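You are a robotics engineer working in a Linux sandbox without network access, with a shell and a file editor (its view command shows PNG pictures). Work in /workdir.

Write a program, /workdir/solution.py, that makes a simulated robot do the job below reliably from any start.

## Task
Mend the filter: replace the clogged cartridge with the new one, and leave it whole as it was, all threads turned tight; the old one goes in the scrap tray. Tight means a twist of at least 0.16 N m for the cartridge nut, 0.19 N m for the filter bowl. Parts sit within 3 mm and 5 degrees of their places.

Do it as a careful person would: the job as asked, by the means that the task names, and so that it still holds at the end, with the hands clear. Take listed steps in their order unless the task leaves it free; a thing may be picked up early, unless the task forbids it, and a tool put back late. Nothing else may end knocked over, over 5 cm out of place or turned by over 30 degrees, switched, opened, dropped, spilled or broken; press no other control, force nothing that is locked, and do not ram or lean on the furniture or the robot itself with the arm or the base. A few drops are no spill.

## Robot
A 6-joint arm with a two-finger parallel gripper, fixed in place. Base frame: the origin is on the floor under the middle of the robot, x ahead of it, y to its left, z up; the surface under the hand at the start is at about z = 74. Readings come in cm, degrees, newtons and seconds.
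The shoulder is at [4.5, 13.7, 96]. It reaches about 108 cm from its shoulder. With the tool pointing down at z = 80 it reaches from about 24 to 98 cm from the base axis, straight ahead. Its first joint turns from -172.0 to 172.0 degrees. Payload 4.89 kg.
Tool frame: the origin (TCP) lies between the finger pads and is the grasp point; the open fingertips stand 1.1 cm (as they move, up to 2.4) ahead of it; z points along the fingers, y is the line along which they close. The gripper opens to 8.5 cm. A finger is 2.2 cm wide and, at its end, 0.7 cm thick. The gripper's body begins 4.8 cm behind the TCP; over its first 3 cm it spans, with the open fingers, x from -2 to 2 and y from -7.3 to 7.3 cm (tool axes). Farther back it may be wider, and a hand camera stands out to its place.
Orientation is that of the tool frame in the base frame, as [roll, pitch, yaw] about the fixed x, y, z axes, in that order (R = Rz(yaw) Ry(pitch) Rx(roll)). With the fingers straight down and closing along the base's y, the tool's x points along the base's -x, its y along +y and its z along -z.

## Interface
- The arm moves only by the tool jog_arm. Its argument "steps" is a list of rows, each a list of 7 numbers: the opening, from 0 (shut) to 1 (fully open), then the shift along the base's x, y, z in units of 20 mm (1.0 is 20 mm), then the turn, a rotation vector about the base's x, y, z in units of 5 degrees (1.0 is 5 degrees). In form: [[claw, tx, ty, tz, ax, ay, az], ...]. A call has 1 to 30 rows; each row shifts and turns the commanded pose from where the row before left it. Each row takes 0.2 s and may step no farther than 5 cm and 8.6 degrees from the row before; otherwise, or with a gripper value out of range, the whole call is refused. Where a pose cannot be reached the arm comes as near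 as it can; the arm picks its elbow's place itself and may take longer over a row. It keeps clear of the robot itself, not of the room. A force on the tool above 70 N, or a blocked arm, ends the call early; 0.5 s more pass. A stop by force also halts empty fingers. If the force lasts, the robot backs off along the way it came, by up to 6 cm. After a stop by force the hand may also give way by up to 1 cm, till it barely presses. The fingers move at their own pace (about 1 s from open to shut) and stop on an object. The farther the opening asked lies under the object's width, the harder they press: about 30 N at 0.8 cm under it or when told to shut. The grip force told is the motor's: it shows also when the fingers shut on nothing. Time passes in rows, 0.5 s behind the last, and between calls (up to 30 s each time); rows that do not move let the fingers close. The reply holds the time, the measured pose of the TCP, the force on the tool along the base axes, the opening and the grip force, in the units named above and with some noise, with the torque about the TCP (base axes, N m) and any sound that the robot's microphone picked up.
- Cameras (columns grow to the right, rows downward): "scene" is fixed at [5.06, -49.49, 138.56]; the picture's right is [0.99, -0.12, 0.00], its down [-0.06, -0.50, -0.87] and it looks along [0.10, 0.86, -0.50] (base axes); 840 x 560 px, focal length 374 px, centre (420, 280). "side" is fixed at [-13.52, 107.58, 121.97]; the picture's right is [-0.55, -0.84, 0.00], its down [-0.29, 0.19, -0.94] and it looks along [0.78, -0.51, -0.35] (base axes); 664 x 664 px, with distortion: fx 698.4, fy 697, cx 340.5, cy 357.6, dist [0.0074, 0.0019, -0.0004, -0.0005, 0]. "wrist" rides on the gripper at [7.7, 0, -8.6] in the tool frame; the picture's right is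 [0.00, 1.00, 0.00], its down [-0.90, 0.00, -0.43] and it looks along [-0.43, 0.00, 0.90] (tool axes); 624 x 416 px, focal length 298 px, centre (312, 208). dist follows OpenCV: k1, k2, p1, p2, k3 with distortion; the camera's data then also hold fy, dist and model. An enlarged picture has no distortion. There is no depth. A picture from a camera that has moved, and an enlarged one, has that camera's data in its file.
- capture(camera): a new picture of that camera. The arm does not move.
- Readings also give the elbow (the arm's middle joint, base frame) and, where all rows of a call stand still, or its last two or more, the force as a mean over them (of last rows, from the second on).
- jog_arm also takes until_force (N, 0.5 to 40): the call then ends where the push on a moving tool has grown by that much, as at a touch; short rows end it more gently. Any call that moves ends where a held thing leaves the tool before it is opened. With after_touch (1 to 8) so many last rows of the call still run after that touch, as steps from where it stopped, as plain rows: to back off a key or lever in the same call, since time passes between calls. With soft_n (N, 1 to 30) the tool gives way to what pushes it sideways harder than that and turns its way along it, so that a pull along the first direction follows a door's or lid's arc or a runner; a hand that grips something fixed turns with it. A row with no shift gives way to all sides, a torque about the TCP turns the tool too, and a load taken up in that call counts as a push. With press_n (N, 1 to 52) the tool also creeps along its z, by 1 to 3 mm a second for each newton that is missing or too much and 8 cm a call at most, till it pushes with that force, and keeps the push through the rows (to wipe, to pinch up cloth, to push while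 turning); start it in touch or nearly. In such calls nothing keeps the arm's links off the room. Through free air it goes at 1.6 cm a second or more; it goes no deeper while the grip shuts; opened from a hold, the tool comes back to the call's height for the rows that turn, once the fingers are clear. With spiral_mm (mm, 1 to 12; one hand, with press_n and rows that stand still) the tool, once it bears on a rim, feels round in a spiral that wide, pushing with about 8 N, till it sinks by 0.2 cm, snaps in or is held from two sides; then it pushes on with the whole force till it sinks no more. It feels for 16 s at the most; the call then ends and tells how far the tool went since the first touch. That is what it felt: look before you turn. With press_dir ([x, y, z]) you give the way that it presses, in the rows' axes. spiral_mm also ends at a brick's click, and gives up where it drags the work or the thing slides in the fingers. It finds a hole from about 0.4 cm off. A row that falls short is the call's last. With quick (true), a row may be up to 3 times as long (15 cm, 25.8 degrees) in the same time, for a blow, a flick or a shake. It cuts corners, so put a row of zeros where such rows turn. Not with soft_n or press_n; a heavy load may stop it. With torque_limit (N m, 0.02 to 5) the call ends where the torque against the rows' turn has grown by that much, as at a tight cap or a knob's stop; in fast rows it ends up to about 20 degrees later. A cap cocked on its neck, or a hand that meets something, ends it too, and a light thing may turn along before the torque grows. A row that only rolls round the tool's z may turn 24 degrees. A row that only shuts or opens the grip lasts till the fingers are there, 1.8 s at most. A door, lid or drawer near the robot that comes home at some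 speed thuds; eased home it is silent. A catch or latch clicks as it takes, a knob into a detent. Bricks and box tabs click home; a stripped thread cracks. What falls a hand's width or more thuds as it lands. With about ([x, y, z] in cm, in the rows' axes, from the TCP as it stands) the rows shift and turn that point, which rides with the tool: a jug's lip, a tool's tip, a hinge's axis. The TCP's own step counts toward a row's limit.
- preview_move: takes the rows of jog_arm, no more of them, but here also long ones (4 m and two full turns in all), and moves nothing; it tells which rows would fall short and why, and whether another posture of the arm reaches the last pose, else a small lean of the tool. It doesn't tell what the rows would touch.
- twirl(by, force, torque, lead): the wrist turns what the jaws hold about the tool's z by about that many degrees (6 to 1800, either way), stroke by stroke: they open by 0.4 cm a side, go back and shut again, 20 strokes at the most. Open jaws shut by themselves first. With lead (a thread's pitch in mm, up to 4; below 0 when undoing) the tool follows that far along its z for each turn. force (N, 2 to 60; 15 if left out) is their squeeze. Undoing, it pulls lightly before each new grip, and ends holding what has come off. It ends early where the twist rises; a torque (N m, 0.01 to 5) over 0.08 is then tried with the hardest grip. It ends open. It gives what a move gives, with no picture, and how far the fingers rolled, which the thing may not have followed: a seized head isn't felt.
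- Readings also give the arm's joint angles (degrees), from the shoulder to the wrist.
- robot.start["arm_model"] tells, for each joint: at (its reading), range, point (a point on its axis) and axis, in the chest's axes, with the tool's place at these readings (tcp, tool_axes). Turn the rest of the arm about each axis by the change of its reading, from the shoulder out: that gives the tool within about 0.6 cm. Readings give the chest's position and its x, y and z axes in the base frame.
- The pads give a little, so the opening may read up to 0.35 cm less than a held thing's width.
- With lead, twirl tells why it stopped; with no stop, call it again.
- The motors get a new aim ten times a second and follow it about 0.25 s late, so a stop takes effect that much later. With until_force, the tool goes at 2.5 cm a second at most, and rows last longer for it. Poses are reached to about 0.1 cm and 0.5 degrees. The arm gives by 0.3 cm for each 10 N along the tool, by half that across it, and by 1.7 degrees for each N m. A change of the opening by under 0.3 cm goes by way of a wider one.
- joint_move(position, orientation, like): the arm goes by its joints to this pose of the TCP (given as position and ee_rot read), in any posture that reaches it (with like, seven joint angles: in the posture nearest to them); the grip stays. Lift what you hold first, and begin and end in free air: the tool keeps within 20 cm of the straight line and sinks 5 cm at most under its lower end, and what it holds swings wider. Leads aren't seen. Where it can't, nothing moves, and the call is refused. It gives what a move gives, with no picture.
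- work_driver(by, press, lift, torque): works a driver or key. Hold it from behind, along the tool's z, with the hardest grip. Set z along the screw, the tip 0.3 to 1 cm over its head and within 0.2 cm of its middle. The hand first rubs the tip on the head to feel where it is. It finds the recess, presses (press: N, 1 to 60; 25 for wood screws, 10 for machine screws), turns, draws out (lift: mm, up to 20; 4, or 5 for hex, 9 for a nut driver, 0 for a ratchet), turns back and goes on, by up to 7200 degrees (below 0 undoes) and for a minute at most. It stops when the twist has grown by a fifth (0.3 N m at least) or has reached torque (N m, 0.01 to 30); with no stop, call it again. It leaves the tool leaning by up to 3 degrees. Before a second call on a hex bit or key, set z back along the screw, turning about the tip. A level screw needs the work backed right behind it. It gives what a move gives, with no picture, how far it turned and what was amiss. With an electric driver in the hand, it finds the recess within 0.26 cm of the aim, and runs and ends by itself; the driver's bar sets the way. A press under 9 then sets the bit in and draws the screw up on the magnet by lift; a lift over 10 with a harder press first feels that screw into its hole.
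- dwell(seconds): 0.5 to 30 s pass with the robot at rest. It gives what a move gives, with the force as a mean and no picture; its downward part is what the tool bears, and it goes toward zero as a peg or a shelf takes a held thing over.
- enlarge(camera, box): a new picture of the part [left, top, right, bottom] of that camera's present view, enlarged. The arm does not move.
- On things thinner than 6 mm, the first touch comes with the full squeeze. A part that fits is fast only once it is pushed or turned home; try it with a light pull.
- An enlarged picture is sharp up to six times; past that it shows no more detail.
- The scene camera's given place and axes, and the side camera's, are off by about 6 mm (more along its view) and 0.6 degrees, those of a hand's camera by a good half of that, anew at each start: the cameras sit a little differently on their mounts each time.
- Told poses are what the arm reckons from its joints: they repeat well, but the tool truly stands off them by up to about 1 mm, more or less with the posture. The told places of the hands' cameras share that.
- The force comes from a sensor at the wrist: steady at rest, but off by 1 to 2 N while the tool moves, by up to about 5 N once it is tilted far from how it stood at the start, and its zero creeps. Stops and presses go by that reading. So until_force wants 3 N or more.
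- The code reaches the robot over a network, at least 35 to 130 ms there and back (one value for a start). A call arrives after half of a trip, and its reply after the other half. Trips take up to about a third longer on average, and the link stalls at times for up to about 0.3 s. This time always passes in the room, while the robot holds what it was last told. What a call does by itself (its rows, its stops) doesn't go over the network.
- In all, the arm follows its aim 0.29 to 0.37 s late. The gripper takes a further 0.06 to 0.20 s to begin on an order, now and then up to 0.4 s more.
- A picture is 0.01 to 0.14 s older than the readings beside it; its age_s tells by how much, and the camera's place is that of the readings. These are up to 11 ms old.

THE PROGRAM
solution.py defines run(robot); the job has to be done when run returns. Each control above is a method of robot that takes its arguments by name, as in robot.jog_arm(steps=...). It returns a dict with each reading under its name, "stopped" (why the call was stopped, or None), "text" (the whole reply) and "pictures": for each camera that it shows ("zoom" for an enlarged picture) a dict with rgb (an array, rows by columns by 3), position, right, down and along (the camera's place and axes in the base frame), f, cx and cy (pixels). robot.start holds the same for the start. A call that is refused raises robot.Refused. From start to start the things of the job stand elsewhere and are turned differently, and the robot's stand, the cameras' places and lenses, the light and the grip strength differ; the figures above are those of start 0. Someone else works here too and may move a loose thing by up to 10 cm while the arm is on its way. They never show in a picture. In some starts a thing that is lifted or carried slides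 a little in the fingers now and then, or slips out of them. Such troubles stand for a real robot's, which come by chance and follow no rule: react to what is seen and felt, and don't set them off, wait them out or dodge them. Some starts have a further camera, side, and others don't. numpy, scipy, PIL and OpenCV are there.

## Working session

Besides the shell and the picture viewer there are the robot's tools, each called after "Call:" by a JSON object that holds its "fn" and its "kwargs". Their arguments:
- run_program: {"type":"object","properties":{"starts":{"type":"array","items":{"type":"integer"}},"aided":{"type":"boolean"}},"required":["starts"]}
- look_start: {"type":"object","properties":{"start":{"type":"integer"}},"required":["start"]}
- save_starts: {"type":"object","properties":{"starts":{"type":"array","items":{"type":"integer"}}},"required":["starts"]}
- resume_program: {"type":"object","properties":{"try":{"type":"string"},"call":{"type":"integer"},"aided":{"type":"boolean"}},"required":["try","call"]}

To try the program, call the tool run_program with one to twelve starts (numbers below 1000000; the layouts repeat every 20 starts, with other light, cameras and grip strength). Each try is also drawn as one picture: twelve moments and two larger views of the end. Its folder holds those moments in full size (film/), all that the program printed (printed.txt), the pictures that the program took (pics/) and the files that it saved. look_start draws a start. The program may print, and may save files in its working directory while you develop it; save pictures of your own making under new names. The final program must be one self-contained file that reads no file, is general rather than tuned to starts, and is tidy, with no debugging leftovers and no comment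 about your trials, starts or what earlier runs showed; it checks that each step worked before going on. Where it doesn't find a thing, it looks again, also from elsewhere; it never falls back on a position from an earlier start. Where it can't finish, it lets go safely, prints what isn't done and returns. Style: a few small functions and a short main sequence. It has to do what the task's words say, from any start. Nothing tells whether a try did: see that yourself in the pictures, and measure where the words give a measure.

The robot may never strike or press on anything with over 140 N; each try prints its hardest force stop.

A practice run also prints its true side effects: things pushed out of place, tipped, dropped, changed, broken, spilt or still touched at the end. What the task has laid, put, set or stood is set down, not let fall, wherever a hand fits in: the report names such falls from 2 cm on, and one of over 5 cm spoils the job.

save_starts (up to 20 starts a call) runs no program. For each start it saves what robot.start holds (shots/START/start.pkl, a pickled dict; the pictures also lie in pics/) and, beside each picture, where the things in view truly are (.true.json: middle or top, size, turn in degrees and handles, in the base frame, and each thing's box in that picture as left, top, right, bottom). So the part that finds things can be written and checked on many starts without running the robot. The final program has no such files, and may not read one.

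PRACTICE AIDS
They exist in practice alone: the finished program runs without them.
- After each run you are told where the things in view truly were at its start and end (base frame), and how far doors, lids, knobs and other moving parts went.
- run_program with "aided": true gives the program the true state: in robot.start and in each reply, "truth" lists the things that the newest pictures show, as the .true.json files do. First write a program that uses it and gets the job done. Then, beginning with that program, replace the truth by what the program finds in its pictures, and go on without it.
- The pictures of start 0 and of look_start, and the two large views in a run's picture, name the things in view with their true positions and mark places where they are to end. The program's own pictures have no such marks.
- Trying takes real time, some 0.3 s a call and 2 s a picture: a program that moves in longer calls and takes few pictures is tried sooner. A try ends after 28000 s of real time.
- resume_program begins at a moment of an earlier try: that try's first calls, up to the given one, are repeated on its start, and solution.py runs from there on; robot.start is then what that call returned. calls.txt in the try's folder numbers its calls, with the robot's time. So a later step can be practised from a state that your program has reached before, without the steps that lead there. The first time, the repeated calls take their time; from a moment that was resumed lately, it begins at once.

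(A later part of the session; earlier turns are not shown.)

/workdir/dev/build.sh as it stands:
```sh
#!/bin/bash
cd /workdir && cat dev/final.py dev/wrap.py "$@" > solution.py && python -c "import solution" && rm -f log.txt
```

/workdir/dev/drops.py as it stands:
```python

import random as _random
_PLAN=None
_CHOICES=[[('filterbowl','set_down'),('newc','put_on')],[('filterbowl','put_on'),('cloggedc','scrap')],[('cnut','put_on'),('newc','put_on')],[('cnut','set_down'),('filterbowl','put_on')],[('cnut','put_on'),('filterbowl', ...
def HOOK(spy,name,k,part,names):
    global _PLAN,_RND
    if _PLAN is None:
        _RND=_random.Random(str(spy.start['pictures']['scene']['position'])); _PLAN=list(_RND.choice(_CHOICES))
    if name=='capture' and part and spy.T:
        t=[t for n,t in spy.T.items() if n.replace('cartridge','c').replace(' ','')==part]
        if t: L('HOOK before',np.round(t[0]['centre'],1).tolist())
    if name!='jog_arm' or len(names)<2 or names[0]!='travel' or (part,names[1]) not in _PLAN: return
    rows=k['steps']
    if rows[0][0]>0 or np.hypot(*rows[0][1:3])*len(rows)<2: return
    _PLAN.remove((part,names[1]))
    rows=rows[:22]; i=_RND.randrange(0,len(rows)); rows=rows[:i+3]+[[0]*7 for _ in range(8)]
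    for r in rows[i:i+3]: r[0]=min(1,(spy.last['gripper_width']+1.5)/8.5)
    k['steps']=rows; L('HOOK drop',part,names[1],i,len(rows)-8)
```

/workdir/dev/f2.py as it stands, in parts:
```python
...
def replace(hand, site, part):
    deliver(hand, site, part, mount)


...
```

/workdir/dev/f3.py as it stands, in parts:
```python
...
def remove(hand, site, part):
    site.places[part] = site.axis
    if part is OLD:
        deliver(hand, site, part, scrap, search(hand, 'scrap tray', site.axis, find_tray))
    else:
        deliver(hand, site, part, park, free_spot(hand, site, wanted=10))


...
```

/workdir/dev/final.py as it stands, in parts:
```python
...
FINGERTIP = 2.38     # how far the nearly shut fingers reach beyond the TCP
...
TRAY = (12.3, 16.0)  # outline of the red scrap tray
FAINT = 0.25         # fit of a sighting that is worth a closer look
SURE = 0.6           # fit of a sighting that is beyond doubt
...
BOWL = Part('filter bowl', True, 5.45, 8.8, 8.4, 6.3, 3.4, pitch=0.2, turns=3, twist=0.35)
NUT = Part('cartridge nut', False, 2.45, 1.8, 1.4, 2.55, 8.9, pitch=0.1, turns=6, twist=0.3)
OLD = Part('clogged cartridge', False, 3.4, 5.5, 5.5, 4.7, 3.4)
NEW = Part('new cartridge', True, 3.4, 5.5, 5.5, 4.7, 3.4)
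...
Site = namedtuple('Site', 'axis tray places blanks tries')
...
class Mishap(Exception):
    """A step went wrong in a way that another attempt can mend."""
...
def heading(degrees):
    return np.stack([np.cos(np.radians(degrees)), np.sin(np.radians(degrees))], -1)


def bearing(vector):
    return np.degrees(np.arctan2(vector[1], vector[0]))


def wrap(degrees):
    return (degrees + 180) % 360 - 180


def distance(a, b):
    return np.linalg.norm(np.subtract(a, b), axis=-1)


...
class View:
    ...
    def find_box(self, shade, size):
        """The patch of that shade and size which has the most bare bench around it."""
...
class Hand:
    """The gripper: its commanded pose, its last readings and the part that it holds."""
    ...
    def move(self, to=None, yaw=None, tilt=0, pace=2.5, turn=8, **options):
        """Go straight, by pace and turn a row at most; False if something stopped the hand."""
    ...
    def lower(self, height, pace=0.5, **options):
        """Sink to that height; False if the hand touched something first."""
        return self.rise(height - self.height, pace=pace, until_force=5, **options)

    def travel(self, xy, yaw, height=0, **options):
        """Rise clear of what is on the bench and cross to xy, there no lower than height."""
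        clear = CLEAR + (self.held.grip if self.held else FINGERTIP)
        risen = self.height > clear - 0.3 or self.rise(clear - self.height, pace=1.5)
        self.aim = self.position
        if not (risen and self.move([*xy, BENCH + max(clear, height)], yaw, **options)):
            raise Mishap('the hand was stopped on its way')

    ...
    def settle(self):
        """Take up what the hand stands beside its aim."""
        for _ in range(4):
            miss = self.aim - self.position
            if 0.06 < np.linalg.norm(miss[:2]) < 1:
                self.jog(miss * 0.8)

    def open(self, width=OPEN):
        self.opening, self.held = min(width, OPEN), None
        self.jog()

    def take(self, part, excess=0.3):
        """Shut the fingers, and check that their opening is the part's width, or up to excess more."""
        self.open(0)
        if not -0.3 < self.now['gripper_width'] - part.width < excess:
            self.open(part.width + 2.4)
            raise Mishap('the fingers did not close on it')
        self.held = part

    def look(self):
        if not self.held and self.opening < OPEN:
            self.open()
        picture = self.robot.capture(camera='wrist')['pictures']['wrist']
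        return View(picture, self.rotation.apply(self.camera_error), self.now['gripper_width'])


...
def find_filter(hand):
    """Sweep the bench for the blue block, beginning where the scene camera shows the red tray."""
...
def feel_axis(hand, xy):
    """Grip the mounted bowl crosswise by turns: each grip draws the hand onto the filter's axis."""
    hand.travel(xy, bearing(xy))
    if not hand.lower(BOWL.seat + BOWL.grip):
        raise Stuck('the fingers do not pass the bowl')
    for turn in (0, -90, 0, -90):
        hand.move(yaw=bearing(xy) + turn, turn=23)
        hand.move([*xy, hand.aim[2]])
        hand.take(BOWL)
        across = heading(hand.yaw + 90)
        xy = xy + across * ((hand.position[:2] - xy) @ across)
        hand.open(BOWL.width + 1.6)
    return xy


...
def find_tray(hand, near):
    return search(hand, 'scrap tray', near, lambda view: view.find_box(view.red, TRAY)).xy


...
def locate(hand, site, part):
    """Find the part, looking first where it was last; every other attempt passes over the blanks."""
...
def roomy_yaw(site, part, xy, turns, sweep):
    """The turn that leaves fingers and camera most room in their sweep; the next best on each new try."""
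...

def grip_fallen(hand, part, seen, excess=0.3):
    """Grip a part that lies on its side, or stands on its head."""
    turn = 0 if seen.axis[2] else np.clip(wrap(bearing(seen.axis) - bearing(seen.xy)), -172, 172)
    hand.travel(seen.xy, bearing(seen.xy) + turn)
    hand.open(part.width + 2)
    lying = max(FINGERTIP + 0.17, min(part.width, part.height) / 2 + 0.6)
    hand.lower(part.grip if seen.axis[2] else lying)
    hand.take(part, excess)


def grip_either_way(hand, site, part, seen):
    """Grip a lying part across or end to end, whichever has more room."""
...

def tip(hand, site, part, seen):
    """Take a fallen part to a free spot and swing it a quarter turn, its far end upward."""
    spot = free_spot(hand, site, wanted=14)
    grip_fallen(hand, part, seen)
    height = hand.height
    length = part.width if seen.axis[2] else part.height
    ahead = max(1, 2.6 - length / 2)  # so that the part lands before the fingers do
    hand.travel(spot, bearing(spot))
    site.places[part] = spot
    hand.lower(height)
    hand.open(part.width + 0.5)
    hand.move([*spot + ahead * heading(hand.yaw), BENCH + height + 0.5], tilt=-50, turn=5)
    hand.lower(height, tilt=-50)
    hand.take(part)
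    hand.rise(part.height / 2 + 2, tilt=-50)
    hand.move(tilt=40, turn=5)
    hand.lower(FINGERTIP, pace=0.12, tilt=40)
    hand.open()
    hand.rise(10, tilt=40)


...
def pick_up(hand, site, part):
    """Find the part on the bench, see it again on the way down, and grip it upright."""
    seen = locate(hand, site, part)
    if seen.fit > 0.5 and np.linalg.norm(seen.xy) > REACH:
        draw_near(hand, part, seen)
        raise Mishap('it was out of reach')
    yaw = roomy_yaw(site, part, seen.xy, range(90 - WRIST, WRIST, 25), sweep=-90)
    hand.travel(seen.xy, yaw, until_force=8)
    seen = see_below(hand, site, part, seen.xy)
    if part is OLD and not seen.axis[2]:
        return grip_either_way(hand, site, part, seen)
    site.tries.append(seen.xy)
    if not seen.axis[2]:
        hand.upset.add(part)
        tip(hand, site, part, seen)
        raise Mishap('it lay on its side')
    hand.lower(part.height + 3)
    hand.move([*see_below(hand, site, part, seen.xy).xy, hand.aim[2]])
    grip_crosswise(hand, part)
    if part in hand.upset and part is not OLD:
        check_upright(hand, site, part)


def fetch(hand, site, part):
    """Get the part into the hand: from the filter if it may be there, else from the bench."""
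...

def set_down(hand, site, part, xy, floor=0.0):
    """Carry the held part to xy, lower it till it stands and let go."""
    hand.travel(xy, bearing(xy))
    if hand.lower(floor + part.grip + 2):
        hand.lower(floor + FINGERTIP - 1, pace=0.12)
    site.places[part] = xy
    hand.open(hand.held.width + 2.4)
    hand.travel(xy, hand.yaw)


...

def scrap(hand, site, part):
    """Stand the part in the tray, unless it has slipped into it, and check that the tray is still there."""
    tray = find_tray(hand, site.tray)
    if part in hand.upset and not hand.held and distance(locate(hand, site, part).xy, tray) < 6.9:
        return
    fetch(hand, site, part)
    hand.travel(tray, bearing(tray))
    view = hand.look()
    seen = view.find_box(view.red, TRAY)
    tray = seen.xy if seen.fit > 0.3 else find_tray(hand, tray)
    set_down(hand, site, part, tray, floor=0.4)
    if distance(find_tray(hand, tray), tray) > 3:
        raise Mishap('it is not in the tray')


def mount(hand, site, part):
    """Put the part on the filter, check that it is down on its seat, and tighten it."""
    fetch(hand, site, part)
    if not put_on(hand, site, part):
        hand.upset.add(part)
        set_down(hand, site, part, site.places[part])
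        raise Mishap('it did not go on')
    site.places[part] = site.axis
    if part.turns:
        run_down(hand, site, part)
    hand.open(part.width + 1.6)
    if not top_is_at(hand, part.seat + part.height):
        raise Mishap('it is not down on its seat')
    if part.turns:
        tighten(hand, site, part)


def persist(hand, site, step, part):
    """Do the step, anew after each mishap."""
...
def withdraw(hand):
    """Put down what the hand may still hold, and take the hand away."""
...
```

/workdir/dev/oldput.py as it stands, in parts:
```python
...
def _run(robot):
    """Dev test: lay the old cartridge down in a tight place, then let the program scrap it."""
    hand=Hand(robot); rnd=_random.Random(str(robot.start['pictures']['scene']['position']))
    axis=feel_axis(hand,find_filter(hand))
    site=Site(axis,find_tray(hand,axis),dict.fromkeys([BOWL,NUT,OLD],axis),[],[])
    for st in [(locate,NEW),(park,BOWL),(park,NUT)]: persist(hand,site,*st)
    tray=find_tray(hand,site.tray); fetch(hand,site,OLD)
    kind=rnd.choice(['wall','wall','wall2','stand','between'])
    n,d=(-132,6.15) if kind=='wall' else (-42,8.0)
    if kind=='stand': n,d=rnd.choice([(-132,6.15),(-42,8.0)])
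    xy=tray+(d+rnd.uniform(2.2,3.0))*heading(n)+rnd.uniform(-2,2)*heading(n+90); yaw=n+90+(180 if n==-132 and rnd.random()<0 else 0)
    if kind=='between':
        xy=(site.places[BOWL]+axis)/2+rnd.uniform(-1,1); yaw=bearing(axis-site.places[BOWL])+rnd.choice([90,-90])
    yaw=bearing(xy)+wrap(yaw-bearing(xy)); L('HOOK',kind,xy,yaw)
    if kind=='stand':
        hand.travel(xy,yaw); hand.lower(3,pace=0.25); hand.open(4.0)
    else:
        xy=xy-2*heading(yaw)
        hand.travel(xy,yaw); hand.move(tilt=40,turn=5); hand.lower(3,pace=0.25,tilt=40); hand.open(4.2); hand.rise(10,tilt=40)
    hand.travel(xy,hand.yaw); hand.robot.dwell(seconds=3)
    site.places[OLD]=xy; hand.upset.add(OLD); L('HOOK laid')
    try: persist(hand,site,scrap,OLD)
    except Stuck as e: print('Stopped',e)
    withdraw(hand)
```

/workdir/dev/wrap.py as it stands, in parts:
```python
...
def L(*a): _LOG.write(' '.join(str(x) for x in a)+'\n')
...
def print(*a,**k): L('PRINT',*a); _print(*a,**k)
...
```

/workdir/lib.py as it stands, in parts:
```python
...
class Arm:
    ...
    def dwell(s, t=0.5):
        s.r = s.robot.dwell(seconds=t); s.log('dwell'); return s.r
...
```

View /workdir/m.png

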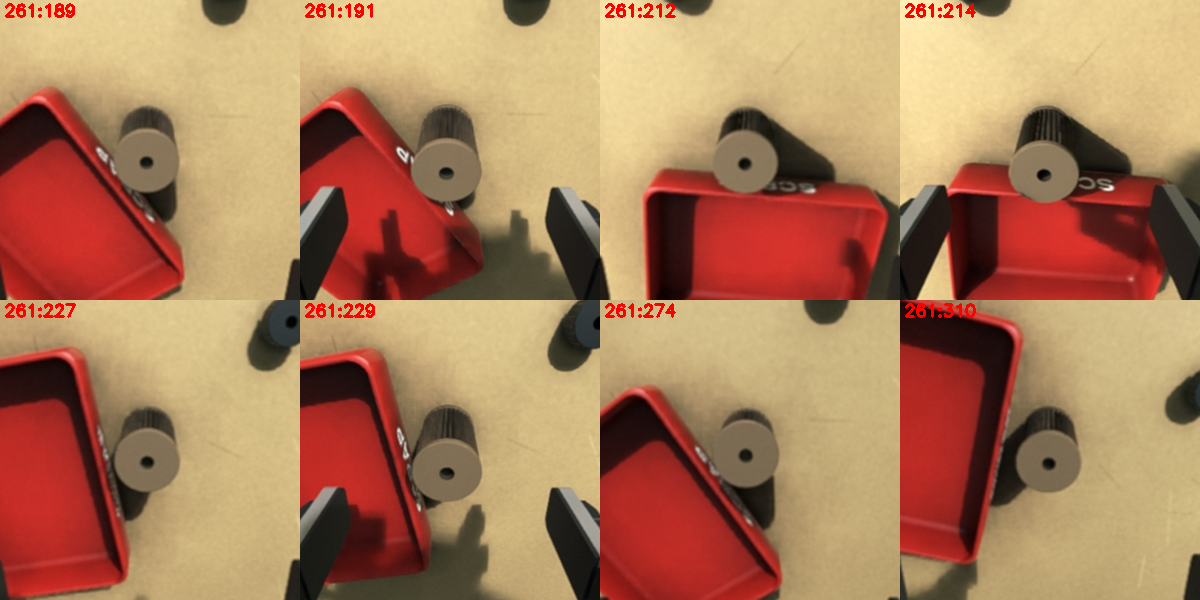

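```bash
cd /workdir && python - <<'E'
p='dev/final.py'
s=open(p).read()
def rep(a,b):
    global s
    assert s.count(a)==1,(s.count(a),a)
    s=s.replace(a,b)
a=s.index("def grip_fallen"); b=s.index("def tip(")
s=s[:a]+'''def grip_fallen(hand, part, seen, yaw, excess=0.3):
    """Grip a part as it has come to rest, standing or lying."""
    hand.travel(seen.xy, bearing(seen.xy) + np.clip(wrap(yaw - bearing(seen.xy)), -172, 172))
    hand.open(part.width + 2)
    lying = max(FINGERTIP + 0.17, min(part.width, part.height) / 2 + 0.6)
    hand.lower(part.grip if seen.axis[2] else lying)
    hand.take(part, excess)


def grip_any_way(hand, site, part, seen):
    """Grip the part in the way that has most room; a lying one across or end to end."""
    turns = wrap(bearing(seen.axis) - bearing(seen.xy) + np.arange(0, 360, 30 if seen.axis[2] else 90))
    yaw = roomy_yaw(site, part, seen.xy, turns, sweep=0)
    site.tries.append(seen.xy)
    if abs(heading(yaw + 90) @ seen.axis[:2]) < 0.5:
        return grip_fallen(hand, part, seen, yaw, excess=0.1)  # no tray wall with it
    endways = part._replace(width=part.height, height=part.width)
    grip_fallen(hand, endways, seen, yaw, excess=0.8)  # it may sit askew


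'''+s[b:]
rep("""    grip_fallen(hand, part, seen)
    height = hand.height
""","""    grip_fallen(hand, part, seen, bearing(seen.xy if seen.axis[2] else seen.axis))
    height = hand.height
""")
rep("""    if part is OLD and not seen.axis[2]:
        return grip_either_way(hand, site, part, seen)
""","""    if part is OLD:
        return grip_any_way(hand, site, part, seen)
""")
rep("""    if part in hand.upset and part is not OLD:
""","""    if part in hand.upset:
""")
rep('''    """Find the part on the bench, see it again on the way down, and grip it upright."""
''','''    """Find the part on the bench, see it again from nearer, and grip it; upright, unless it is scrap."""
''')
open(p,'w').write(s)
E
sed -i "s/kind=rnd.choice(\['wall','wall','wall2','stand','between'\])/kind=rnd.choice(['wall','stand','wall2','stand','between'])/" dev/oldput.py; dev/build.sh dev/oldput.py
```

```text
(no output)
```

Call:
{"fn": "run_program", "kwargs": {"starts": [261,244,257,243,265,266,267,268,269,270], "aided": true}}

```text
start 261: the program ran to its end; ended at 436 s after 221 calls; force stops 0; side effects: none; picture: runs/036_start261/film.png
truly, at the start (base frame, cm): new cartridge middle [79.4, 37.8, 76.7], turned 1.0 degrees; cartridge nut middle [62.9, 41.7, 83.8], turned -45.0 degrees; filter bowl middle [62.9, 41.7, 81.8], turned -45.0 degrees; clogged cartridge middle [62.9, 41.7, 80.1], turned -45.0 degrees; scrap top [52.3, 62.2, 74.4], turned -42.0 degrees
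truly, at the end (base frame, cm): new cartridge middle [79.4, 37.8, 76.7], turned 1.0 degrees; cartridge nut middle [46.6, 45.0, 74.9], turned -107.0 degrees; filter bowl middle [52.5, 32.7, 78.4], turned 2.0 degrees; clogged cartridge middle [52.5, 62.7, 77.1], turned -110.0 degrees; scrap top [52.4, 62.3, 74.4], turned -42.0 degrees; scrap tray middle [52.4, 62.3, 75.7], turned -42.0 degrees
clogged cartridge: the fingers did not close on it

start 244: the program ran to its end; ended at 377 s after 203 calls; force stops 0; side effects: none; picture: runs/036_start244/film.png
truly, at the start (base frame, cm): new cartridge middle [84.3, 40.1, 76.7], turned 127.0 degrees; cartridge nut middle [66.5, 45.3, 83.8], turned -45.0 degrees; filter bowl middle [66.5, 45.3, 81.8], turned -45.0 degrees; clogged cartridge middle [66.5, 45.3, 80.1], turned -45.0 degrees; scrap top [55.8, 65.8, 74.4], turned -42.0 degrees; scrap tray middle [55.8, 65.8, 75.7], turned -42.0 degrees
truly, at the end (base frame, cm): new cartridge middle [84.3, 40.1, 76.7], turned 127.0 degrees; cartridge nut middle [50.0, 45.5, 74.9], turned -121.0 degrees; filter bowl middle [57.6, 34.6, 78.4], turned 0.0 degrees; clogged cartridge middle [56.5, 66.3, 77.1], turned -94.0 degrees; scrap top [56.2, 66.2, 74.4], turned -42.0 degrees; scrap tray middle [56.2, 66.2, 75.7], turned -42.0 degrees

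start 257: the program ran to its end; ended at 415 s after 215 calls; force stops 0; side effects: none; picture: runs/036_start257/film.png
truly, at the start (base frame, cm): new cartridge middle [53.9, 35.6, 76.7], turned 38.0 degrees; cartridge nut middle [66.5, 45.3, 83.8], turned -45.0 degrees; filter bowl middle [66.5, 45.3, 81.8], turned -45.0 degrees; clogged cartridge middle [66.5, 45.3, 80.1], turned -45.0 degrees; scrap top [55.9, 65.8, 74.4], turned -42.0 degrees
truly, at the end (base frame, cm): new cartridge middle [53.9, 35.6, 76.7], turned 38.0 degrees; cartridge nut middle [64.2, 27.8, 74.9], turned -141.0 degrees; filter bowl middle [49.7, 48.1, 78.4], turned 17.0 degrees; clogged cartridge middle [55.8, 65.9, 77.1], turned -86.0 degrees; scrap top [55.7, 65.9, 74.4], turned -42.0 degrees; scrap tray middle [55.7, 65.9, 75.7], turned -42.0 degrees
clogged cartridge: the fingers did not close on it

start 243: the program ran to its end; ended at 479 s after 230 calls; force stops 0; side effects: none; picture: runs/036_start243/film.png
truly, at the start (base frame, cm): new cartridge middle [69.4, 24.3, 76.7], turned -125.0 degrees; cartridge nut middle [66.5, 45.3, 83.8], turned -45.0 degrees; filter bowl middle [66.5, 45.3, 81.8], turned -45.0 degrees; clogged cartridge middle [66.5, 45.3, 80.1], turned -45.0 degrees; scrap top [55.9, 65.8, 74.4], turned -42.0 degrees
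truly, at the end (base frame, cm): new cartridge middle [69.4, 24.3, 76.7], turned -125.0 degrees; cartridge nut middle [49.6, 50.0, 74.9], turned -107.0 degrees; filter bowl middle [55.2, 37.2, 78.4], turned 2.0 degrees; clogged cartridge middle [56.2, 66.2, 76.1], turned 47.0 degrees; scrap top [55.9, 65.8, 74.4], turned -42.0 degrees; scrap tray middle [55.9, 65.8, 75.7], turned -42.0 degrees

start 265: the program ran to its end; ended at 479 s after 228 calls; force stops 0; side effects: none; picture: runs/036_start265/film.png
truly, at the start (base frame, cm): new cartridge middle [71.3, 35.8, 76.7], turned 94.0 degrees; cartridge nut middle [77.1, 41.7, 83.8], turned -45.0 degrees; filter bowl middle [77.1, 41.7, 81.8], turned -45.0 degrees; clogged cartridge middle [77.1, 41.7, 80.1], turned -45.0 degrees; scrap top [66.4, 62.3, 74.4], turned -42.0 degrees
truly, at the end (base frame, cm): new cartridge middle [71.3, 35.8, 76.7], turned 94.0 degrees; cartridge nut middle [73.7, 24.1, 74.9], turned -129.0 degrees; filter bowl middle [60.6, 41.9, 78.4], turned 9.0 degrees; clogged cartridge middle [66.5, 63.0, 76.0], turned -137.0 degrees; scrap top [66.1, 62.5, 74.4], turned -42.0 degrees; scrap tray middle [66.1, 62.5, 75.7], turned -42.0 degrees

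start 266: the program ran to its end; ended at 473 s after 229 calls; force stops 0; side effects: none; picture: runs/036_start266/film.png
truly, at the start (base frame, cm): new cartridge middle [78.2, 31.6, 76.7], turned 150.0 degrees; cartridge nut middle [70.0, 48.8, 83.8], turned -45.0 degrees; filter bowl middle [70.0, 48.8, 81.8], turned -45.0 degrees; clogged cartridge middle [70.0, 48.8, 80.1], turned -45.0 degrees; scrap top [59.4, 69.3, 74.4], turned -42.0 degrees
truly, at the end (base frame, cm): new cartridge middle [78.2, 31.6, 76.7], turned 150.0 degrees; cartridge nut middle [53.3, 50.1, 74.9], turned -111.0 degrees; filter bowl middle [61.5, 38.3, 78.4], turned -1.0 degrees; clogged cartridge middle [59.7, 69.5, 76.0], turned -131.0 degrees; scrap top [59.4, 69.3, 74.4], turned -42.0 degrees; scrap tray middle [59.4, 69.3, 75.7], turned -42.0 degrees

start 267: the program ran to its end; ended at 392 s after 206 calls; force stops 0; side effects: none; picture: runs/036_start267/film.png
truly, at the start (base frame, cm): new cartridge middle [75.4, 30.3, 76.7], turned 71.0 degrees; cartridge nut middle [62.9, 41.7, 83.8], turned -45.0 degrees; filter bowl middle [62.9, 41.7, 81.8], turned -45.0 degrees; clogged cartridge middle [62.9, 41.7, 80.1], turned -45.0 degrees; scrap top [52.3, 62.2, 74.4], turned -42.0 degrees
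truly, at the end (base frame, cm): new cartridge middle [75.4, 30.3, 76.7], turned 71.0 degrees; cartridge nut middle [46.0, 46.9, 74.9], turned -107.0 degrees; filter bowl middle [51.7, 34.0, 78.4], turned 4.0 degrees; clogged cartridge middle [52.6, 62.6, 77.1], turned -123.0 degrees; scrap top [52.5, 62.4, 74.4], turned -42.0 degrees; scrap tray middle [52.5, 62.4, 75.7], turned -42.0 degrees

start 268: the program ran to its end; ended at 428 s after 211 calls; force stops 0; side effects: none; picture: runs/036_start268/film.png
truly, at the start (base frame, cm): new cartridge middle [50.4, 42.6, 76.7], turned 165.0 degrees; cartridge nut middle [62.9, 34.7, 83.8], turned -45.0 degrees; filter bowl middle [62.9, 34.7, 81.8], turned -45.0 degrees; clogged cartridge middle [62.9, 34.7, 80.1], turned -45.0 degrees; scrap top [52.3, 55.2, 74.4], turned -42.0 degrees
truly, at the end (base frame, cm): new cartridge middle [50.4, 42.6, 76.7], turned 165.0 degrees; cartridge nut middle [43.6, 33.0, 74.9], turned -107.0 degrees; filter bowl middle [53.4, 24.9, 78.4], turned 0.0 degrees; clogged cartridge middle [52.5, 55.5, 76.1], turned -133.0 degrees; scrap top [52.5, 55.4, 74.4], turned -42.0 degrees; scrap tray middle [52.5, 55.4, 75.7], turned -42.0 degrees

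start 269: the program ran to its end; ended at 984 s after 434 calls; force stops 0; side effects: none; picture: runs/036_start269/film.png
truly, at the start (base frame, cm): new cartridge middle [51.1, 36.7, 76.7], turned 43.0 degrees; cartridge nut middle [59.4, 45.3, 83.8], turned -45.0 degrees; filter bowl middle [59.4, 45.3, 81.8], turned -45.0 degrees; clogged cartridge middle [59.4, 45.3, 80.1], turned -45.0 degrees; scrap top [48.8, 65.8, 74.4], turned -42.0 degrees
truly, at the end (base frame, cm): new cartridge middle [51.1, 36.7, 76.7], turned 43.0 degrees; cartridge nut middle [51.6, 24.7, 74.9], turned -167.0 degrees; filter bowl middle [42.7, 44.6, 78.4], turned 13.0 degrees; clogged cartridge middle [48.9, 66.0, 77.1], turned -123.0 degrees; scrap top [48.8, 65.8, 74.4], turned -42.0 degrees; scrap tray middle [48.8, 65.8, 75.7], turned -42.0 degrees; leaflet middle [65.0, 80.1, 87.3], turned -36.0 degrees
cartridge nut: it slipped out of the fingers
cartridge nut: the fingers did not close on it
cartridge nut: it stood on its head
cartridge nut: it lay on its side
cartridge nut: the fingers did not close on it
cartridge nut: it slipped out of the fingers
cartridge nut: it stood on its head
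cartridge nut: it lay on its side

start 270: the program ran to its end; ended at 678 s after 312 calls; force stops 0; side effects: none; picture: runs/036_start270/film.png
truly, at the start (base frame, cm): new cartridge middle [48.7, 31.0, 76.7], turned 91.0 degrees; cartridge nut middle [55.9, 41.7, 83.8], turned -45.0 degrees; filter bowl middle [55.9, 41.7, 81.8], turned -45.0 degrees; clogged cartridge middle [55.9, 41.7, 80.1], turned -45.0 degrees; scrap top [45.3, 62.2, 74.4], turned -42.0 degrees
truly, at the end (base frame, cm): new cartridge middle [48.7, 31.0, 76.7], turned 91.0 degrees; cartridge nut middle [67.5, 30.6, 74.9], turned -108.0 degrees; filter bowl middle [39.7, 40.5, 78.4], turned 15.0 degrees; clogged cartridge middle [45.1, 63.0, 77.1], turned -114.0 degrees; scrap top [44.8, 62.7, 74.4], turned -42.0 degrees; scrap tray middle [44.8, 62.7, 75.7], turned -42.0 degrees; leaflet middle [64.2, 74.1, 87.3], turned -39.0 degrees
cartridge nut: it slipped out of the fingers
cartridge nut: it stood on its head
cartridge nut: it stood on its head
```

```bash
cd /workdir && dev/build.sh dev/drops.py
```

```text
(no output)
```

Call:
{"fn": "run_program", "kwargs": {"starts": [266,267,269,277,279,280,281,282,283,284,285,286], "aided": true}}

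```text
start 266: the program ran to its end; ended at 1018 s after 471 calls; force stops 0; side effects: none; picture: runs/037_start266/film.png
truly, at the start (base frame, cm): new cartridge middle [78.2, 31.6, 76.7], turned 150.0 degrees; cartridge nut middle [70.0, 48.8, 83.8], turned -45.0 degrees; filter bowl middle [70.0, 48.8, 81.8], turned -45.0 degrees; clogged cartridge middle [70.0, 48.8, 80.1], turned -45.0 degrees; scrap top [59.4, 69.3, 74.4], turned -42.0 degrees
truly, at the end (base frame, cm): new cartridge middle [70.0, 48.7, 80.1], turned -21.0 degrees; cartridge nut middle [70.0, 48.8, 83.8], turned -45.0 degrees; filter bowl middle [70.0, 48.8, 81.8], turned 145.0 degrees; clogged cartridge middle [59.5, 69.5, 77.1], turned -24.0 degrees; scrap top [59.4, 69.3, 74.4], turned -42.0 degrees; scrap tray middle [59.4, 69.3, 75.7], turned -42.0 degrees
filter bowl: it slipped out of the fingers
cartridge nut: it slipped out of the fingers
cartridge nut, on the filter: the fingers did not close on it
cartridge nut: it stood on its head
cartridge nut: it lay on its side

start 267: the program ran to its end; ended at 1119 s after 513 calls; force stops 0; side effects: none; picture: runs/037_start267/film.png
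truly, at the start (base frame, cm): new cartridge middle [75.4, 30.3, 76.7], turned 71.0 degrees; cartridge nut middle [62.9, 41.7, 83.8], turned -45.0 degrees; filter bowl middle [62.9, 41.7, 81.8], turned -45.0 degrees; clogged cartridge middle [62.9, 41.7, 80.1], turned -45.0 degrees; scrap top [52.3, 62.2, 74.4], turned -42.0 degrees
truly, at the end (base frame, cm): new cartridge middle [62.9, 41.8, 80.1], turned -176.0 degrees; cartridge nut middle [62.9, 41.7, 83.8], turned -97.0 degrees; filter bowl middle [62.9, 41.7, 81.8], turned 91.0 degrees; clogged cartridge middle [52.6, 62.4, 77.1], turned -22.0 degrees; scrap top [52.3, 62.2, 74.4], turned -42.0 degrees; scrap tray middle [52.3, 62.2, 75.7], turned -42.0 degrees
cartridge nut: it slipped out of the fingers
cartridge nut, on the filter: the fingers did not close on it
cartridge nut: it stood on its head
cartridge nut: the fingers did not close on it
cartridge nut: the fingers did not close on it
cartridge nut: the fingers did not close on it
cartridge nut: it lay on its side
filter bowl: it slipped out of the fingers

start 269: the program ran to its end; ended at 855 s after 382 calls; force stops 0; side effects: none; picture: runs/037_start269/film.png
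truly, at the start (base frame, cm): new cartridge middle [51.1, 36.7, 76.7], turned 43.0 degrees; cartridge nut middle [59.4, 45.3, 83.8], turned -45.0 degrees; filter bowl middle [59.4, 45.3, 81.8], turned -45.0 degrees; clogged cartridge middle [59.4, 45.3, 80.1], turned -45.0 degrees; scrap top [48.8, 65.8, 74.4], turned -42.0 degrees
truly, at the end (base frame, cm): new cartridge middle [59.4, 45.3, 80.1], turned -138.0 degrees; cartridge nut middle [59.4, 45.3, 83.8], turned 34.0 degrees; filter bowl middle [59.4, 45.3, 81.8], turned -83.0 degrees; clogged cartridge middle [48.7, 66.1, 77.1], turned -75.0 degrees; scrap top [48.7, 65.8, 74.4], turned -42.0 degrees; scrap tray middle [48.7, 65.8, 75.7], turned -42.0 degrees
clogged cartridge: it slipped out of the fingers
filter bowl: it slipped out of the fingers

start 277: the program ran to its end; ended at 1606 s after 690 calls; force stops 0; side effects: none; picture: runs/037_start277/film.png
truly, at the start (base frame, cm): new cartridge middle [53.9, 35.6, 76.7], turned 38.0 degrees; cartridge nut middle [66.5, 45.3, 83.8], turned -45.0 degrees; filter bowl middle [66.5, 45.3, 81.8], turned -45.0 degrees; clogged cartridge middle [66.5, 45.3, 80.1], turned -45.0 degrees; scrap top [55.9, 65.8, 74.4], turned -42.0 degrees
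truly, at the end (base frame, cm): new cartridge middle [66.5, 45.3, 80.1], turned -109.0 degrees; cartridge nut middle [65.8, 41.0, 78.3], turned 7.0 degrees; filter bowl middle [49.2, 47.6, 78.4], turned 12.0 degrees; clogged cartridge middle [56.2, 66.1, 77.1], turned -22.0 degrees; scrap top [55.9, 65.8, 74.4], turned -42.0 degrees; scrap tray middle [55.9, 65.8, 75.7], turned -42.0 degrees
new cartridge: it slipped out of the fingers
new cartridge, on the filter: the fingers did not close on it
new cartridge: it lay on its side
cartridge nut: it slipped out of the fingers
cartridge nut, on the filter: the fingers did not close on it
cartridge nut: it is not where it was seen
cartridge nut, on the filter: the fingers did not close on it
cartridge nut: it is not where it was seen
cartridge nut, on the filter: the fingers did not close on it
cartridge nut: it is not where it was seen
cartridge nut, on the filter: the fingers did not close on it
cartridge nut: it is not where it was seen
cartridge nut, on the filter: the fingers did not close on it
cartridge nut: it is not where it was seen
cartridge nut, on the filter: the fingers did not close on it
cartridge nut: it is not where it was seen
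cartridge nut, on the filter: the fingers did not close on it
cartridge nut: it is not where it was seen
cartridge nut, on the filter: the fingers did not close on it
cartridge nut: it is not where it was seen
cartridge nut, on the filter: the fingers did not close on it
cartridge nut: it is not where it was seen
cartridge nut, on the filter: the fingers did not close on it
cartridge nut: it is not where it was seen
cartridge nut, on the filter: the fingers did not close on it
cartridge nut: it is not where it was seen
cartridge nut, on the filter: the fingers did not close on it
cartridge nut: it is not where it was seen
cartridge nut, on the filter: the fingers did not close on it
cartridge nut: the fingers did not close on it
Stopped: too many mishaps with the cartridge nut. Not done: mount the cartridge nut, mount the filter bowl

start 279: the program ran to its end; ended at 764 s after 355 calls; force stops 0; side effects: none; picture: runs/037_start279/film.png
truly, at the start (base frame, cm): new cartridge middle [73.1, 40.4, 76.7], turned 40.0 degrees; cartridge nut middle [66.5, 52.3, 83.8], turned -45.0 degrees; filter bowl middle [66.5, 52.3, 81.8], turned -45.0 degrees; clogged cartridge middle [66.5, 52.3, 80.1], turned -45.0 degrees; scrap top [55.9, 72.8, 74.4], turned -42.0 degrees
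truly, at the end (base frame, cm): new cartridge middle [66.5, 52.4, 80.1], turned -137.0 degrees; cartridge nut middle [66.5, 52.3, 83.8], turned 58.0 degrees; filter bowl middle [66.5, 52.3, 81.8], turned 170.0 degrees; clogged cartridge middle [58.3, 68.3, 77.1], turned -21.0 degrees; scrap top [55.9, 72.8, 74.4], turned -42.0 degrees; scrap tray middle [55.9, 72.8, 75.7], turned -42.0 degrees
clogged cartridge: it slipped out of the fingers
filter bowl: it slipped out of the fingers

start 280: the program ran to its end; ended at 971 s after 438 calls; force stops 0; side effects: none; picture: runs/037_start280/film.png
truly, at the start (base frame, cm): new cartridge middle [59.7, 44.3, 76.7], turned 164.0 degrees; cartridge nut middle [62.9, 55.9, 83.8], turned -45.0 degrees; filter bowl middle [62.9, 55.9, 81.8], turned -45.0 degrees; clogged cartridge middle [62.9, 55.9, 80.1], turned -45.0 degrees; scrap top [52.3, 76.4, 74.4], turned -42.0 degrees
truly, at the end (base frame, cm): new cartridge middle [62.9, 55.9, 80.1], turned -44.0 degrees; cartridge nut middle [62.9, 55.9, 83.8], turned 8.0 degrees; filter bowl middle [62.9, 55.9, 81.8], turned -15.0 degrees; clogged cartridge middle [52.5, 76.7, 77.1], turned -22.0 degrees; scrap top [52.3, 76.4, 74.4], turned -42.0 degrees; scrap tray middle [52.3, 76.4, 75.7], turned -42.0 degrees
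cartridge nut: it slipped out of the fingers
filter bowl: it slipped out of the fingers
filter bowl, on the filter: the fingers did not close on it
filter bowl: it did not go on

start 281: the program ran to its end; ended at 741 s after 355 calls; force stops 0; side effects: vf old was dropped, not set down; picture: runs/037_start281/film.png
truly, at the start (base frame, cm): new cartridge middle [79.4, 37.8, 76.7], turned 1.0 degrees; cartridge nut middle [62.9, 41.7, 83.8], turned -45.0 degrees; filter bowl middle [62.9, 41.7, 81.8], turned -45.0 degrees; clogged cartridge middle [62.9, 41.7, 80.1], turned -45.0 degrees; scrap top [52.3, 62.2, 74.4], turned -42.0 degrees
truly, at the end (base frame, cm): new cartridge middle [62.9, 41.7, 80.1], turned -174.0 degrees; cartridge nut middle [62.9, 41.7, 83.8], turned 58.0 degrees; filter bowl middle [62.9, 41.7, 81.8], turned -170.0 degrees; clogged cartridge middle [53.6, 60.1, 77.1], turned -35.0 degrees; scrap top [52.3, 62.2, 74.4], turned -42.0 degrees; scrap tray middle [52.3, 62.2, 75.7], turned -42.0 degrees
clogged cartridge: it slipped out of the fingers
filter bowl: it slipped out of the fingers

start 282: the program ran to its end; ended at 1247 s after 533 calls; force stops 0; side effects: none; picture: runs/037_start282/film.png
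truly, at the start (base frame, cm): new cartridge middle [89.3, 33.8, 76.7], turned 28.0 degrees; cartridge nut middle [70.0, 41.7, 83.8], turned -45.0 degrees; filter bowl middle [70.0, 41.7, 81.8], turned -45.0 degrees; clogged cartridge middle [70.0, 41.7, 80.1], turned -45.0 degrees; scrap top [59.4, 62.2, 74.4], turned -42.0 degrees
truly, at the end (base frame, cm): new cartridge middle [70.0, 41.7, 80.1], turned 125.0 degrees; cartridge nut middle [70.0, 41.7, 83.8], turned -165.0 degrees; filter bowl middle [70.0, 41.7, 81.8], turned -179.0 degrees; clogged cartridge middle [59.7, 62.4, 77.1], turned -22.0 degrees; scrap top [59.4, 62.2, 74.4], turned -42.0 degrees; scrap tray middle [59.4, 62.2, 75.7], turned -42.0 degrees
new cartridge: it slipped out of the fingers
new cartridge: it lay on its side
cartridge nut: it slipped out of the fingers
cartridge nut, on the filter: the fingers did not close on it
cartridge nut: it lay on its side
cartridge nut: it stood on its head
cartridge nut: it lay on its side

start 283: the program ran to its end; ended at 992 s after 446 calls; force stops 0; side effects: none; picture: runs/037_start283/film.png
truly, at the start (base frame, cm): new cartridge middle [69.4, 24.3, 76.7], turned -125.0 degrees; cartridge nut middle [66.5, 45.3, 83.8], turned -45.0 degrees; filter bowl middle [66.5, 45.3, 81.8], turned -45.0 degrees; clogged cartridge middle [66.5, 45.3, 80.1], turned -45.0 degrees
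truly, at the end (base frame, cm): new cartridge middle [66.5, 45.3, 80.1], turned 68.0 degrees; cartridge nut middle [66.5, 45.3, 83.8], turned 151.0 degrees; filter bowl middle [66.5, 45.3, 81.8], turned -81.0 degrees; clogged cartridge middle [56.0, 66.2, 77.1], turned -25.0 degrees; scrap top [55.9, 65.8, 74.4], turned -42.0 degrees; scrap tray middle [55.9, 65.8, 75.7], turned -42.0 degrees
filter bowl: it slipped out of the fingers
filter bowl, on the filter: the fingers did not close on it
filter bowl: it lay on its side
cartridge nut: it slipped out of the fingers
filter bowl: it is not where it was seen

start 284: the program ran to its end; ended at 1175 s after 543 calls; force stops 0; side effects: vf nut on the floor; picture: runs/037_start284/film.png
truly, at the start (base frame, cm): new cartridge middle [84.3, 40.1, 76.7], turned 127.0 degrees; cartridge nut middle [66.5, 45.3, 83.8], turned -45.0 degrees; filter bowl middle [66.5, 45.3, 81.8], turned -45.0 degrees; clogged cartridge middle [66.5, 45.3, 80.1], turned -45.0 degrees; scrap top [55.9, 65.8, 74.4], turned -42.0 degrees
truly, at the end (base frame, cm): new cartridge middle [84.3, 40.1, 76.7], turned 127.0 degrees; cartridge nut middle [25.3, 5.0, 1.3], turned 175.0 degrees; filter bowl middle [57.5, 34.4, 78.4], turned 5.0 degrees; clogged cartridge middle [66.5, 45.2, 80.1], turned -45.0 degrees; scrap top [55.9, 65.8, 74.4], turned -42.0 degrees
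cartridge nut: it slipped out of the fingers
cartridge nut, on the filter: the fingers did not close on it
cartridge nut: cannot see the cartridge nut
cartridge nut, on the filter: the fingers did not close on it
cartridge nut: cannot see the cartridge nut
cartridge nut, on the filter: the fingers did not close on it
cartridge nut: cannot see the cartridge nut
cartridge nut, on the filter: the fingers did not close on it
cartridge nut: cannot see the cartridge nut
cartridge nut, on the filter: the fingers did not close on it
cartridge nut: it is not where it was seen
cartridge nut, on the filter: the fingers did not close on it
cartridge nut: cannot see the cartridge nut
cartridge nut, on the filter: the fingers did not close on it
cartridge nut: it is not where it was seen
cartridge nut, on the filter: the fingers did not close on it
cartridge nut: it is not where it was seen
cartridge nut, on the filter: the fingers did not close on it
cartridge nut: cannot see the cartridge nut
cartridge nut, on the filter: the fingers did not close on it
cartridge nut: cannot see the cartridge nut
cartridge nut, on the filter: the fingers did not close on it
cartridge nut: cannot see the cartridge nut
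cartridge nut, on the filter: the fingers did not close on it
cartridge nut: cannot see the cartridge nut
cartridge nut, on the filter: the fingers did not close on it
cartridge nut: cannot see the cartridge nut
Stopped: too many mishaps with the cartridge nut. Not done: park the cartridge nut, scrap the clogged cartridge, mount the new cartridge, mount the cartridge nut, mount the filter bowl

start 285: the program ran to its end; ended at 816 s after 397 calls; force stops 1, the hardest at 75 N; side effects: vf old was dropped, not set down; picture: runs/037_start285/film.png
truly, at the start (base frame, cm): new cartridge middle [71.3, 35.8, 76.7], turned 94.0 degrees; cartridge nut middle [77.1, 41.7, 83.8], turned -45.0 degrees; filter bowl middle [77.1, 41.7, 81.8], turned -45.0 degrees; clogged cartridge middle [77.1, 41.7, 80.1], turned -45.0 degrees
truly, at the end (base frame, cm): new cartridge middle [77.1, 41.8, 80.1], turned -117.0 degrees; cartridge nut middle [77.1, 41.7, 83.8], turned 32.0 degrees; filter bowl middle [77.1, 41.7, 81.8], turned 67.0 degrees; clogged cartridge middle [69.0, 57.6, 77.1], turned -34.0 degrees; scrap top [66.4, 62.3, 74.4], turned -42.0 degrees; scrap tray middle [66.4, 62.3, 75.7], turned -42.0 degrees
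clogged cartridge: it slipped out of the fingers
cartridge nut: it is not where it was seen
filter bowl: it slipped out of the fingers

start 286: the program ran to its end; ended at 896 s after 393 calls; force stops 0; side effects: vf old was dropped, not set down; picture: runs/037_start286/film.png
truly, at the start (base frame, cm): new cartridge middle [78.2, 31.6, 76.7], turned 150.0 degrees; cartridge nut middle [70.0, 48.8, 83.8], turned -45.0 degrees; filter bowl middle [70.0, 48.8, 81.8], turned -45.0 degrees; clogged cartridge middle [70.0, 48.8, 80.1], turned -45.0 degrees
truly, at the end (base frame, cm): new cartridge middle [70.0, 48.8, 80.1], turned -21.0 degrees; cartridge nut middle [70.0, 48.8, 83.8], turned 57.0 degrees; filter bowl middle [70.0, 48.8, 81.8], turned -33.0 degrees; clogged cartridge middle [54.9, 70.7, 76.1], turned -132.0 degrees; scrap top [59.4, 69.3, 74.4], turned -42.0 degrees; scrap tray middle [59.4, 69.3, 75.7], turned -42.0 degrees
clogged cartridge: it slipped out of the fingers
filter bowl: it slipped out of the fingers
filter bowl, on the filter: the fingers did not close on it
filter bowl: it lay on its side
```

```bash
cd /workdir && grep -B12 -A4 -m1 "passed its limit" runs/037_start285/log.txt | cut -c1-200; echo; for f in $(grep -l "clogged cartridge: it slipped\|clogged cartridge.*slip" runs/*/printed.txt); do d=$(dirname $f); h=$(grep -c "HOOK" $d/log.txt 2>/dev/null); g=$(grep -c "cloggedc open<take<grip_\(fallen\|cross\)" $d/log.txt 2>/dev/null); echo "$d hook=$h regrips=$g"; done | grep -v "hook=[1-9]"
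```

```text
300 filterbowl open<grip_crosswise<pick_up t610.4 p[60.55, 40.27, 80.27] r[179.9, 0.0, -91.2] F[0.49, -0.81, 0.79] Tz0.01 w7.49 g0
301 filterbowl grip_crosswise<pick_up<fetch t614.7 p[60.58, 40.29, 80.26] r[179.8, 0.1, 178.8] F[0.1, -0.9, 0.4] Tz-0.01 w7.49 g0
302 filterbowl open<take<grip_crosswise t616.9 p[60.6, 40.23, 80.28] r[179.9, 0.1, 178.8] F[-0.01, -0.64, 0.34] Tz0.0 w5.53 g37
303 filterbowl travel<put_on<mount t619.6 p[60.56, 40.24, 93.78] r[179.8, 0.0, 178.8] F[0.0, -0.9, -0.8] Tz-0.02 w5.53 g38
HOOK drop filterbowl put_on 18 21
304 filterbowl travel<put_on<mount t627.5 p[76.4, 41.71, 93.83] r[179.8, 0.0, -18.9] F[-0.22, -0.72, -0.23] Tz-0.01 w0.0 g31
305 filterbowl open<travel<put_on t629.6 p[76.4, 41.71, 93.83] r[179.8, 0.0, -18.9] F[-0.47, -0.91, -0.22] Tz-0.01 w8.48 g0
PRINT filter bowl: it slipped out of the fingers
306 filterbowl travel<take_off<fetch t633.7 p[76.92, 42.04, 91.15] r[178.3, -0.1, -151.8] F[-5.4, 3.8, 21.7] Tz0.04 w8.57 g2
307 filterbowl settle<take_off<fetch t634.6 p[76.91, 42.08, 90.97] r[177.0, 0.2, -151.7] F[-9.6, 8.8, 38.0] Tz0.04 w8.57 g2
308 filterbowl settle<take_off<fetch t635.5 p[76.97, 42.04, 90.86] r[175.8, 0.4, -151.7] F[-12.8, 13.5, 50.2] Tz0.03 w8.57 g2
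309 filterbowl settle<take_off<fetch t636.4 p[76.97, 41.97, 90.76] r[174.8, 0.5, -151.7] F[-16.5, 17.9, 60.6] Tz0.02 w8.57 g3
310 filterbowl settle<take_off<fetch t637.3 p[77.29, 41.87, 90.76] r[172.3, 0.3, -152.0] F[-0.4, -2.0, 6.2] Tz0.01 w8.57 g2 stops so far: 1, the hardest at 75 N stopped in row 1: the force on the tool
311 filterbowl open<grip_mounted<take_off t638.6 p[77.12, 42.17, 91.41] r[173.2, 0.6, -152.1] F[-3.6, 3.11, 13.29] Tz0.0 w7.24 g9 stops so far: 1, the hardest at 75 N
312 filterbowl grip_mounted<take_off<fetch t639.5 p[77.14, 42.13, 91.42] r[173.2, 0.6, -152.1] F[-3.94, 3.74, 15.36] Tz-0.01 w7.24 g8 stops so far: 1, the hardest at 75 N
313 filterbowl grip_mounted<take_off<fetch t641.8 p[77.21, 41.96, 90.59] r[174.7, 0.5, 39.0] F[-0.1, -1.0, 0.0] Tz-0.02 w7.04 g0 stops so far: 1, the hardest at 75 N
314 filterbowl lower<grip_mounted<take_off t645.4 p[77.19, 41.96, 83.71] r[174.7, 0.5, 39.2] F[-0.4, -0.1, -0.1] Tz-0.01 w7.04 g0 stops so far: 1, the hardest at 75 N

runs/020_start31 hook=0 regrips=4
runs/030_start302 hook=0 regrips=1
runs/031_start311 hook=0 regrips=1
runs/032_start325 hook=0 regrips=1
```

```bash
cd /workdir && cp dev/final.py dev/final_v5.py && python - <<'E'
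p='dev/final.py'
s=open(p).read()
def rep(a,b):
    global s
    assert s.count(a)==1,(s.count(a),a)
    s=s.replace(a,b)
rep("""            if 0.06 < np.linalg.norm(miss[:2]) < 1:
""","""            if np.linalg.norm(miss[:2]) > 0.06 and np.linalg.norm(miss) < 1:
""")
rep("""def set_down(hand, site, part, xy, floor=0.0):
""","""def set_down(hand, site, part, xy, floor=0.0, yaw=None):
""")
rep("""    hand.travel(xy, bearing(xy))
    if hand.lower(floor + part.grip + 2):
""","""    hand.travel(xy, bearing(xy) if yaw is None else yaw)
    if hand.lower(floor + part.grip + 2):
""")
a=s.index("def scrap("); b=s.index("def mount(")
s=s[:a]+'''def scrap(hand, site, part):
    """Set the part down in the tray, and check that the tray is still there."""
    tray = find_tray(hand, site.tray)
    if hand.attempt > 6 and not hand.held and distance(locate(hand, site, part).xy, tray) < IN_TRAY:
        return print(f'{part.name}: left where it lies in the tray')
    fetch(hand, site, part)
    if distance(site.places[part], tray) < IN_TRAY:
        set_down(hand, site, part, hand.aim[:2], floor=0.4, yaw=hand.yaw)
    else:
        hand.travel(tray, bearing(tray))
        view = hand.look()
        seen = view.find_box(view.red, TRAY)
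        set_down(hand, site, part, seen.xy if seen.fit > 0.3 else find_tray(hand, tray), floor=0.4)
    if distance(find_tray(hand, tray), site.places[part]) > IN_TRAY + 0.5:
        raise Mishap('it is not in the tray')


'''+s[b:]
rep("""FAINT = 0.25 ""","""IN_TRAY = 6.9        # a cartridge nearer than this to the tray's middle is inside it
FAINT = 0.25 """)
open(p,'w').write(s)
E
cat > dev/traydrop.py <<'E'

import random as _random
def _run(robot):
    """Dev test: let the old cartridge go over the tray, then let the program scrap it."""
    hand=Hand(robot); rnd=_random.Random(str(robot.start['pictures']['scene']['position']))
    axis=feel_axis(hand,find_filter(hand))
    site=Site(axis,find_tray(hand,axis),dict.fromkeys([BOWL,NUT,OLD],axis),[],[])
    for st in [(locate,NEW),(park,BOWL),(park,NUT)]: persist(hand,site,*st)
    tray=find_tray(hand,site.tray); fetch(hand,site,OLD)
    xy=tray+rnd.uniform(-2,6)*heading(-42)+rnd.uniform(-3.5,2)*heading(48); L('HOOK at',xy)
    hand.travel(xy,bearing(xy)); hand.move(tilt=rnd.choice([0,0,8,15])); hand.open(5); hand.robot.dwell(seconds=3)
    site.places[OLD]=xy; hand.upset.add(OLD); L('HOOK laid')
    try: persist(hand,site,scrap,OLD)
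    except Stuck as e: print('Stopped',e)
    withdraw(hand)
E
dev/build.sh dev/traydrop.py
```

```text
(no output)
```

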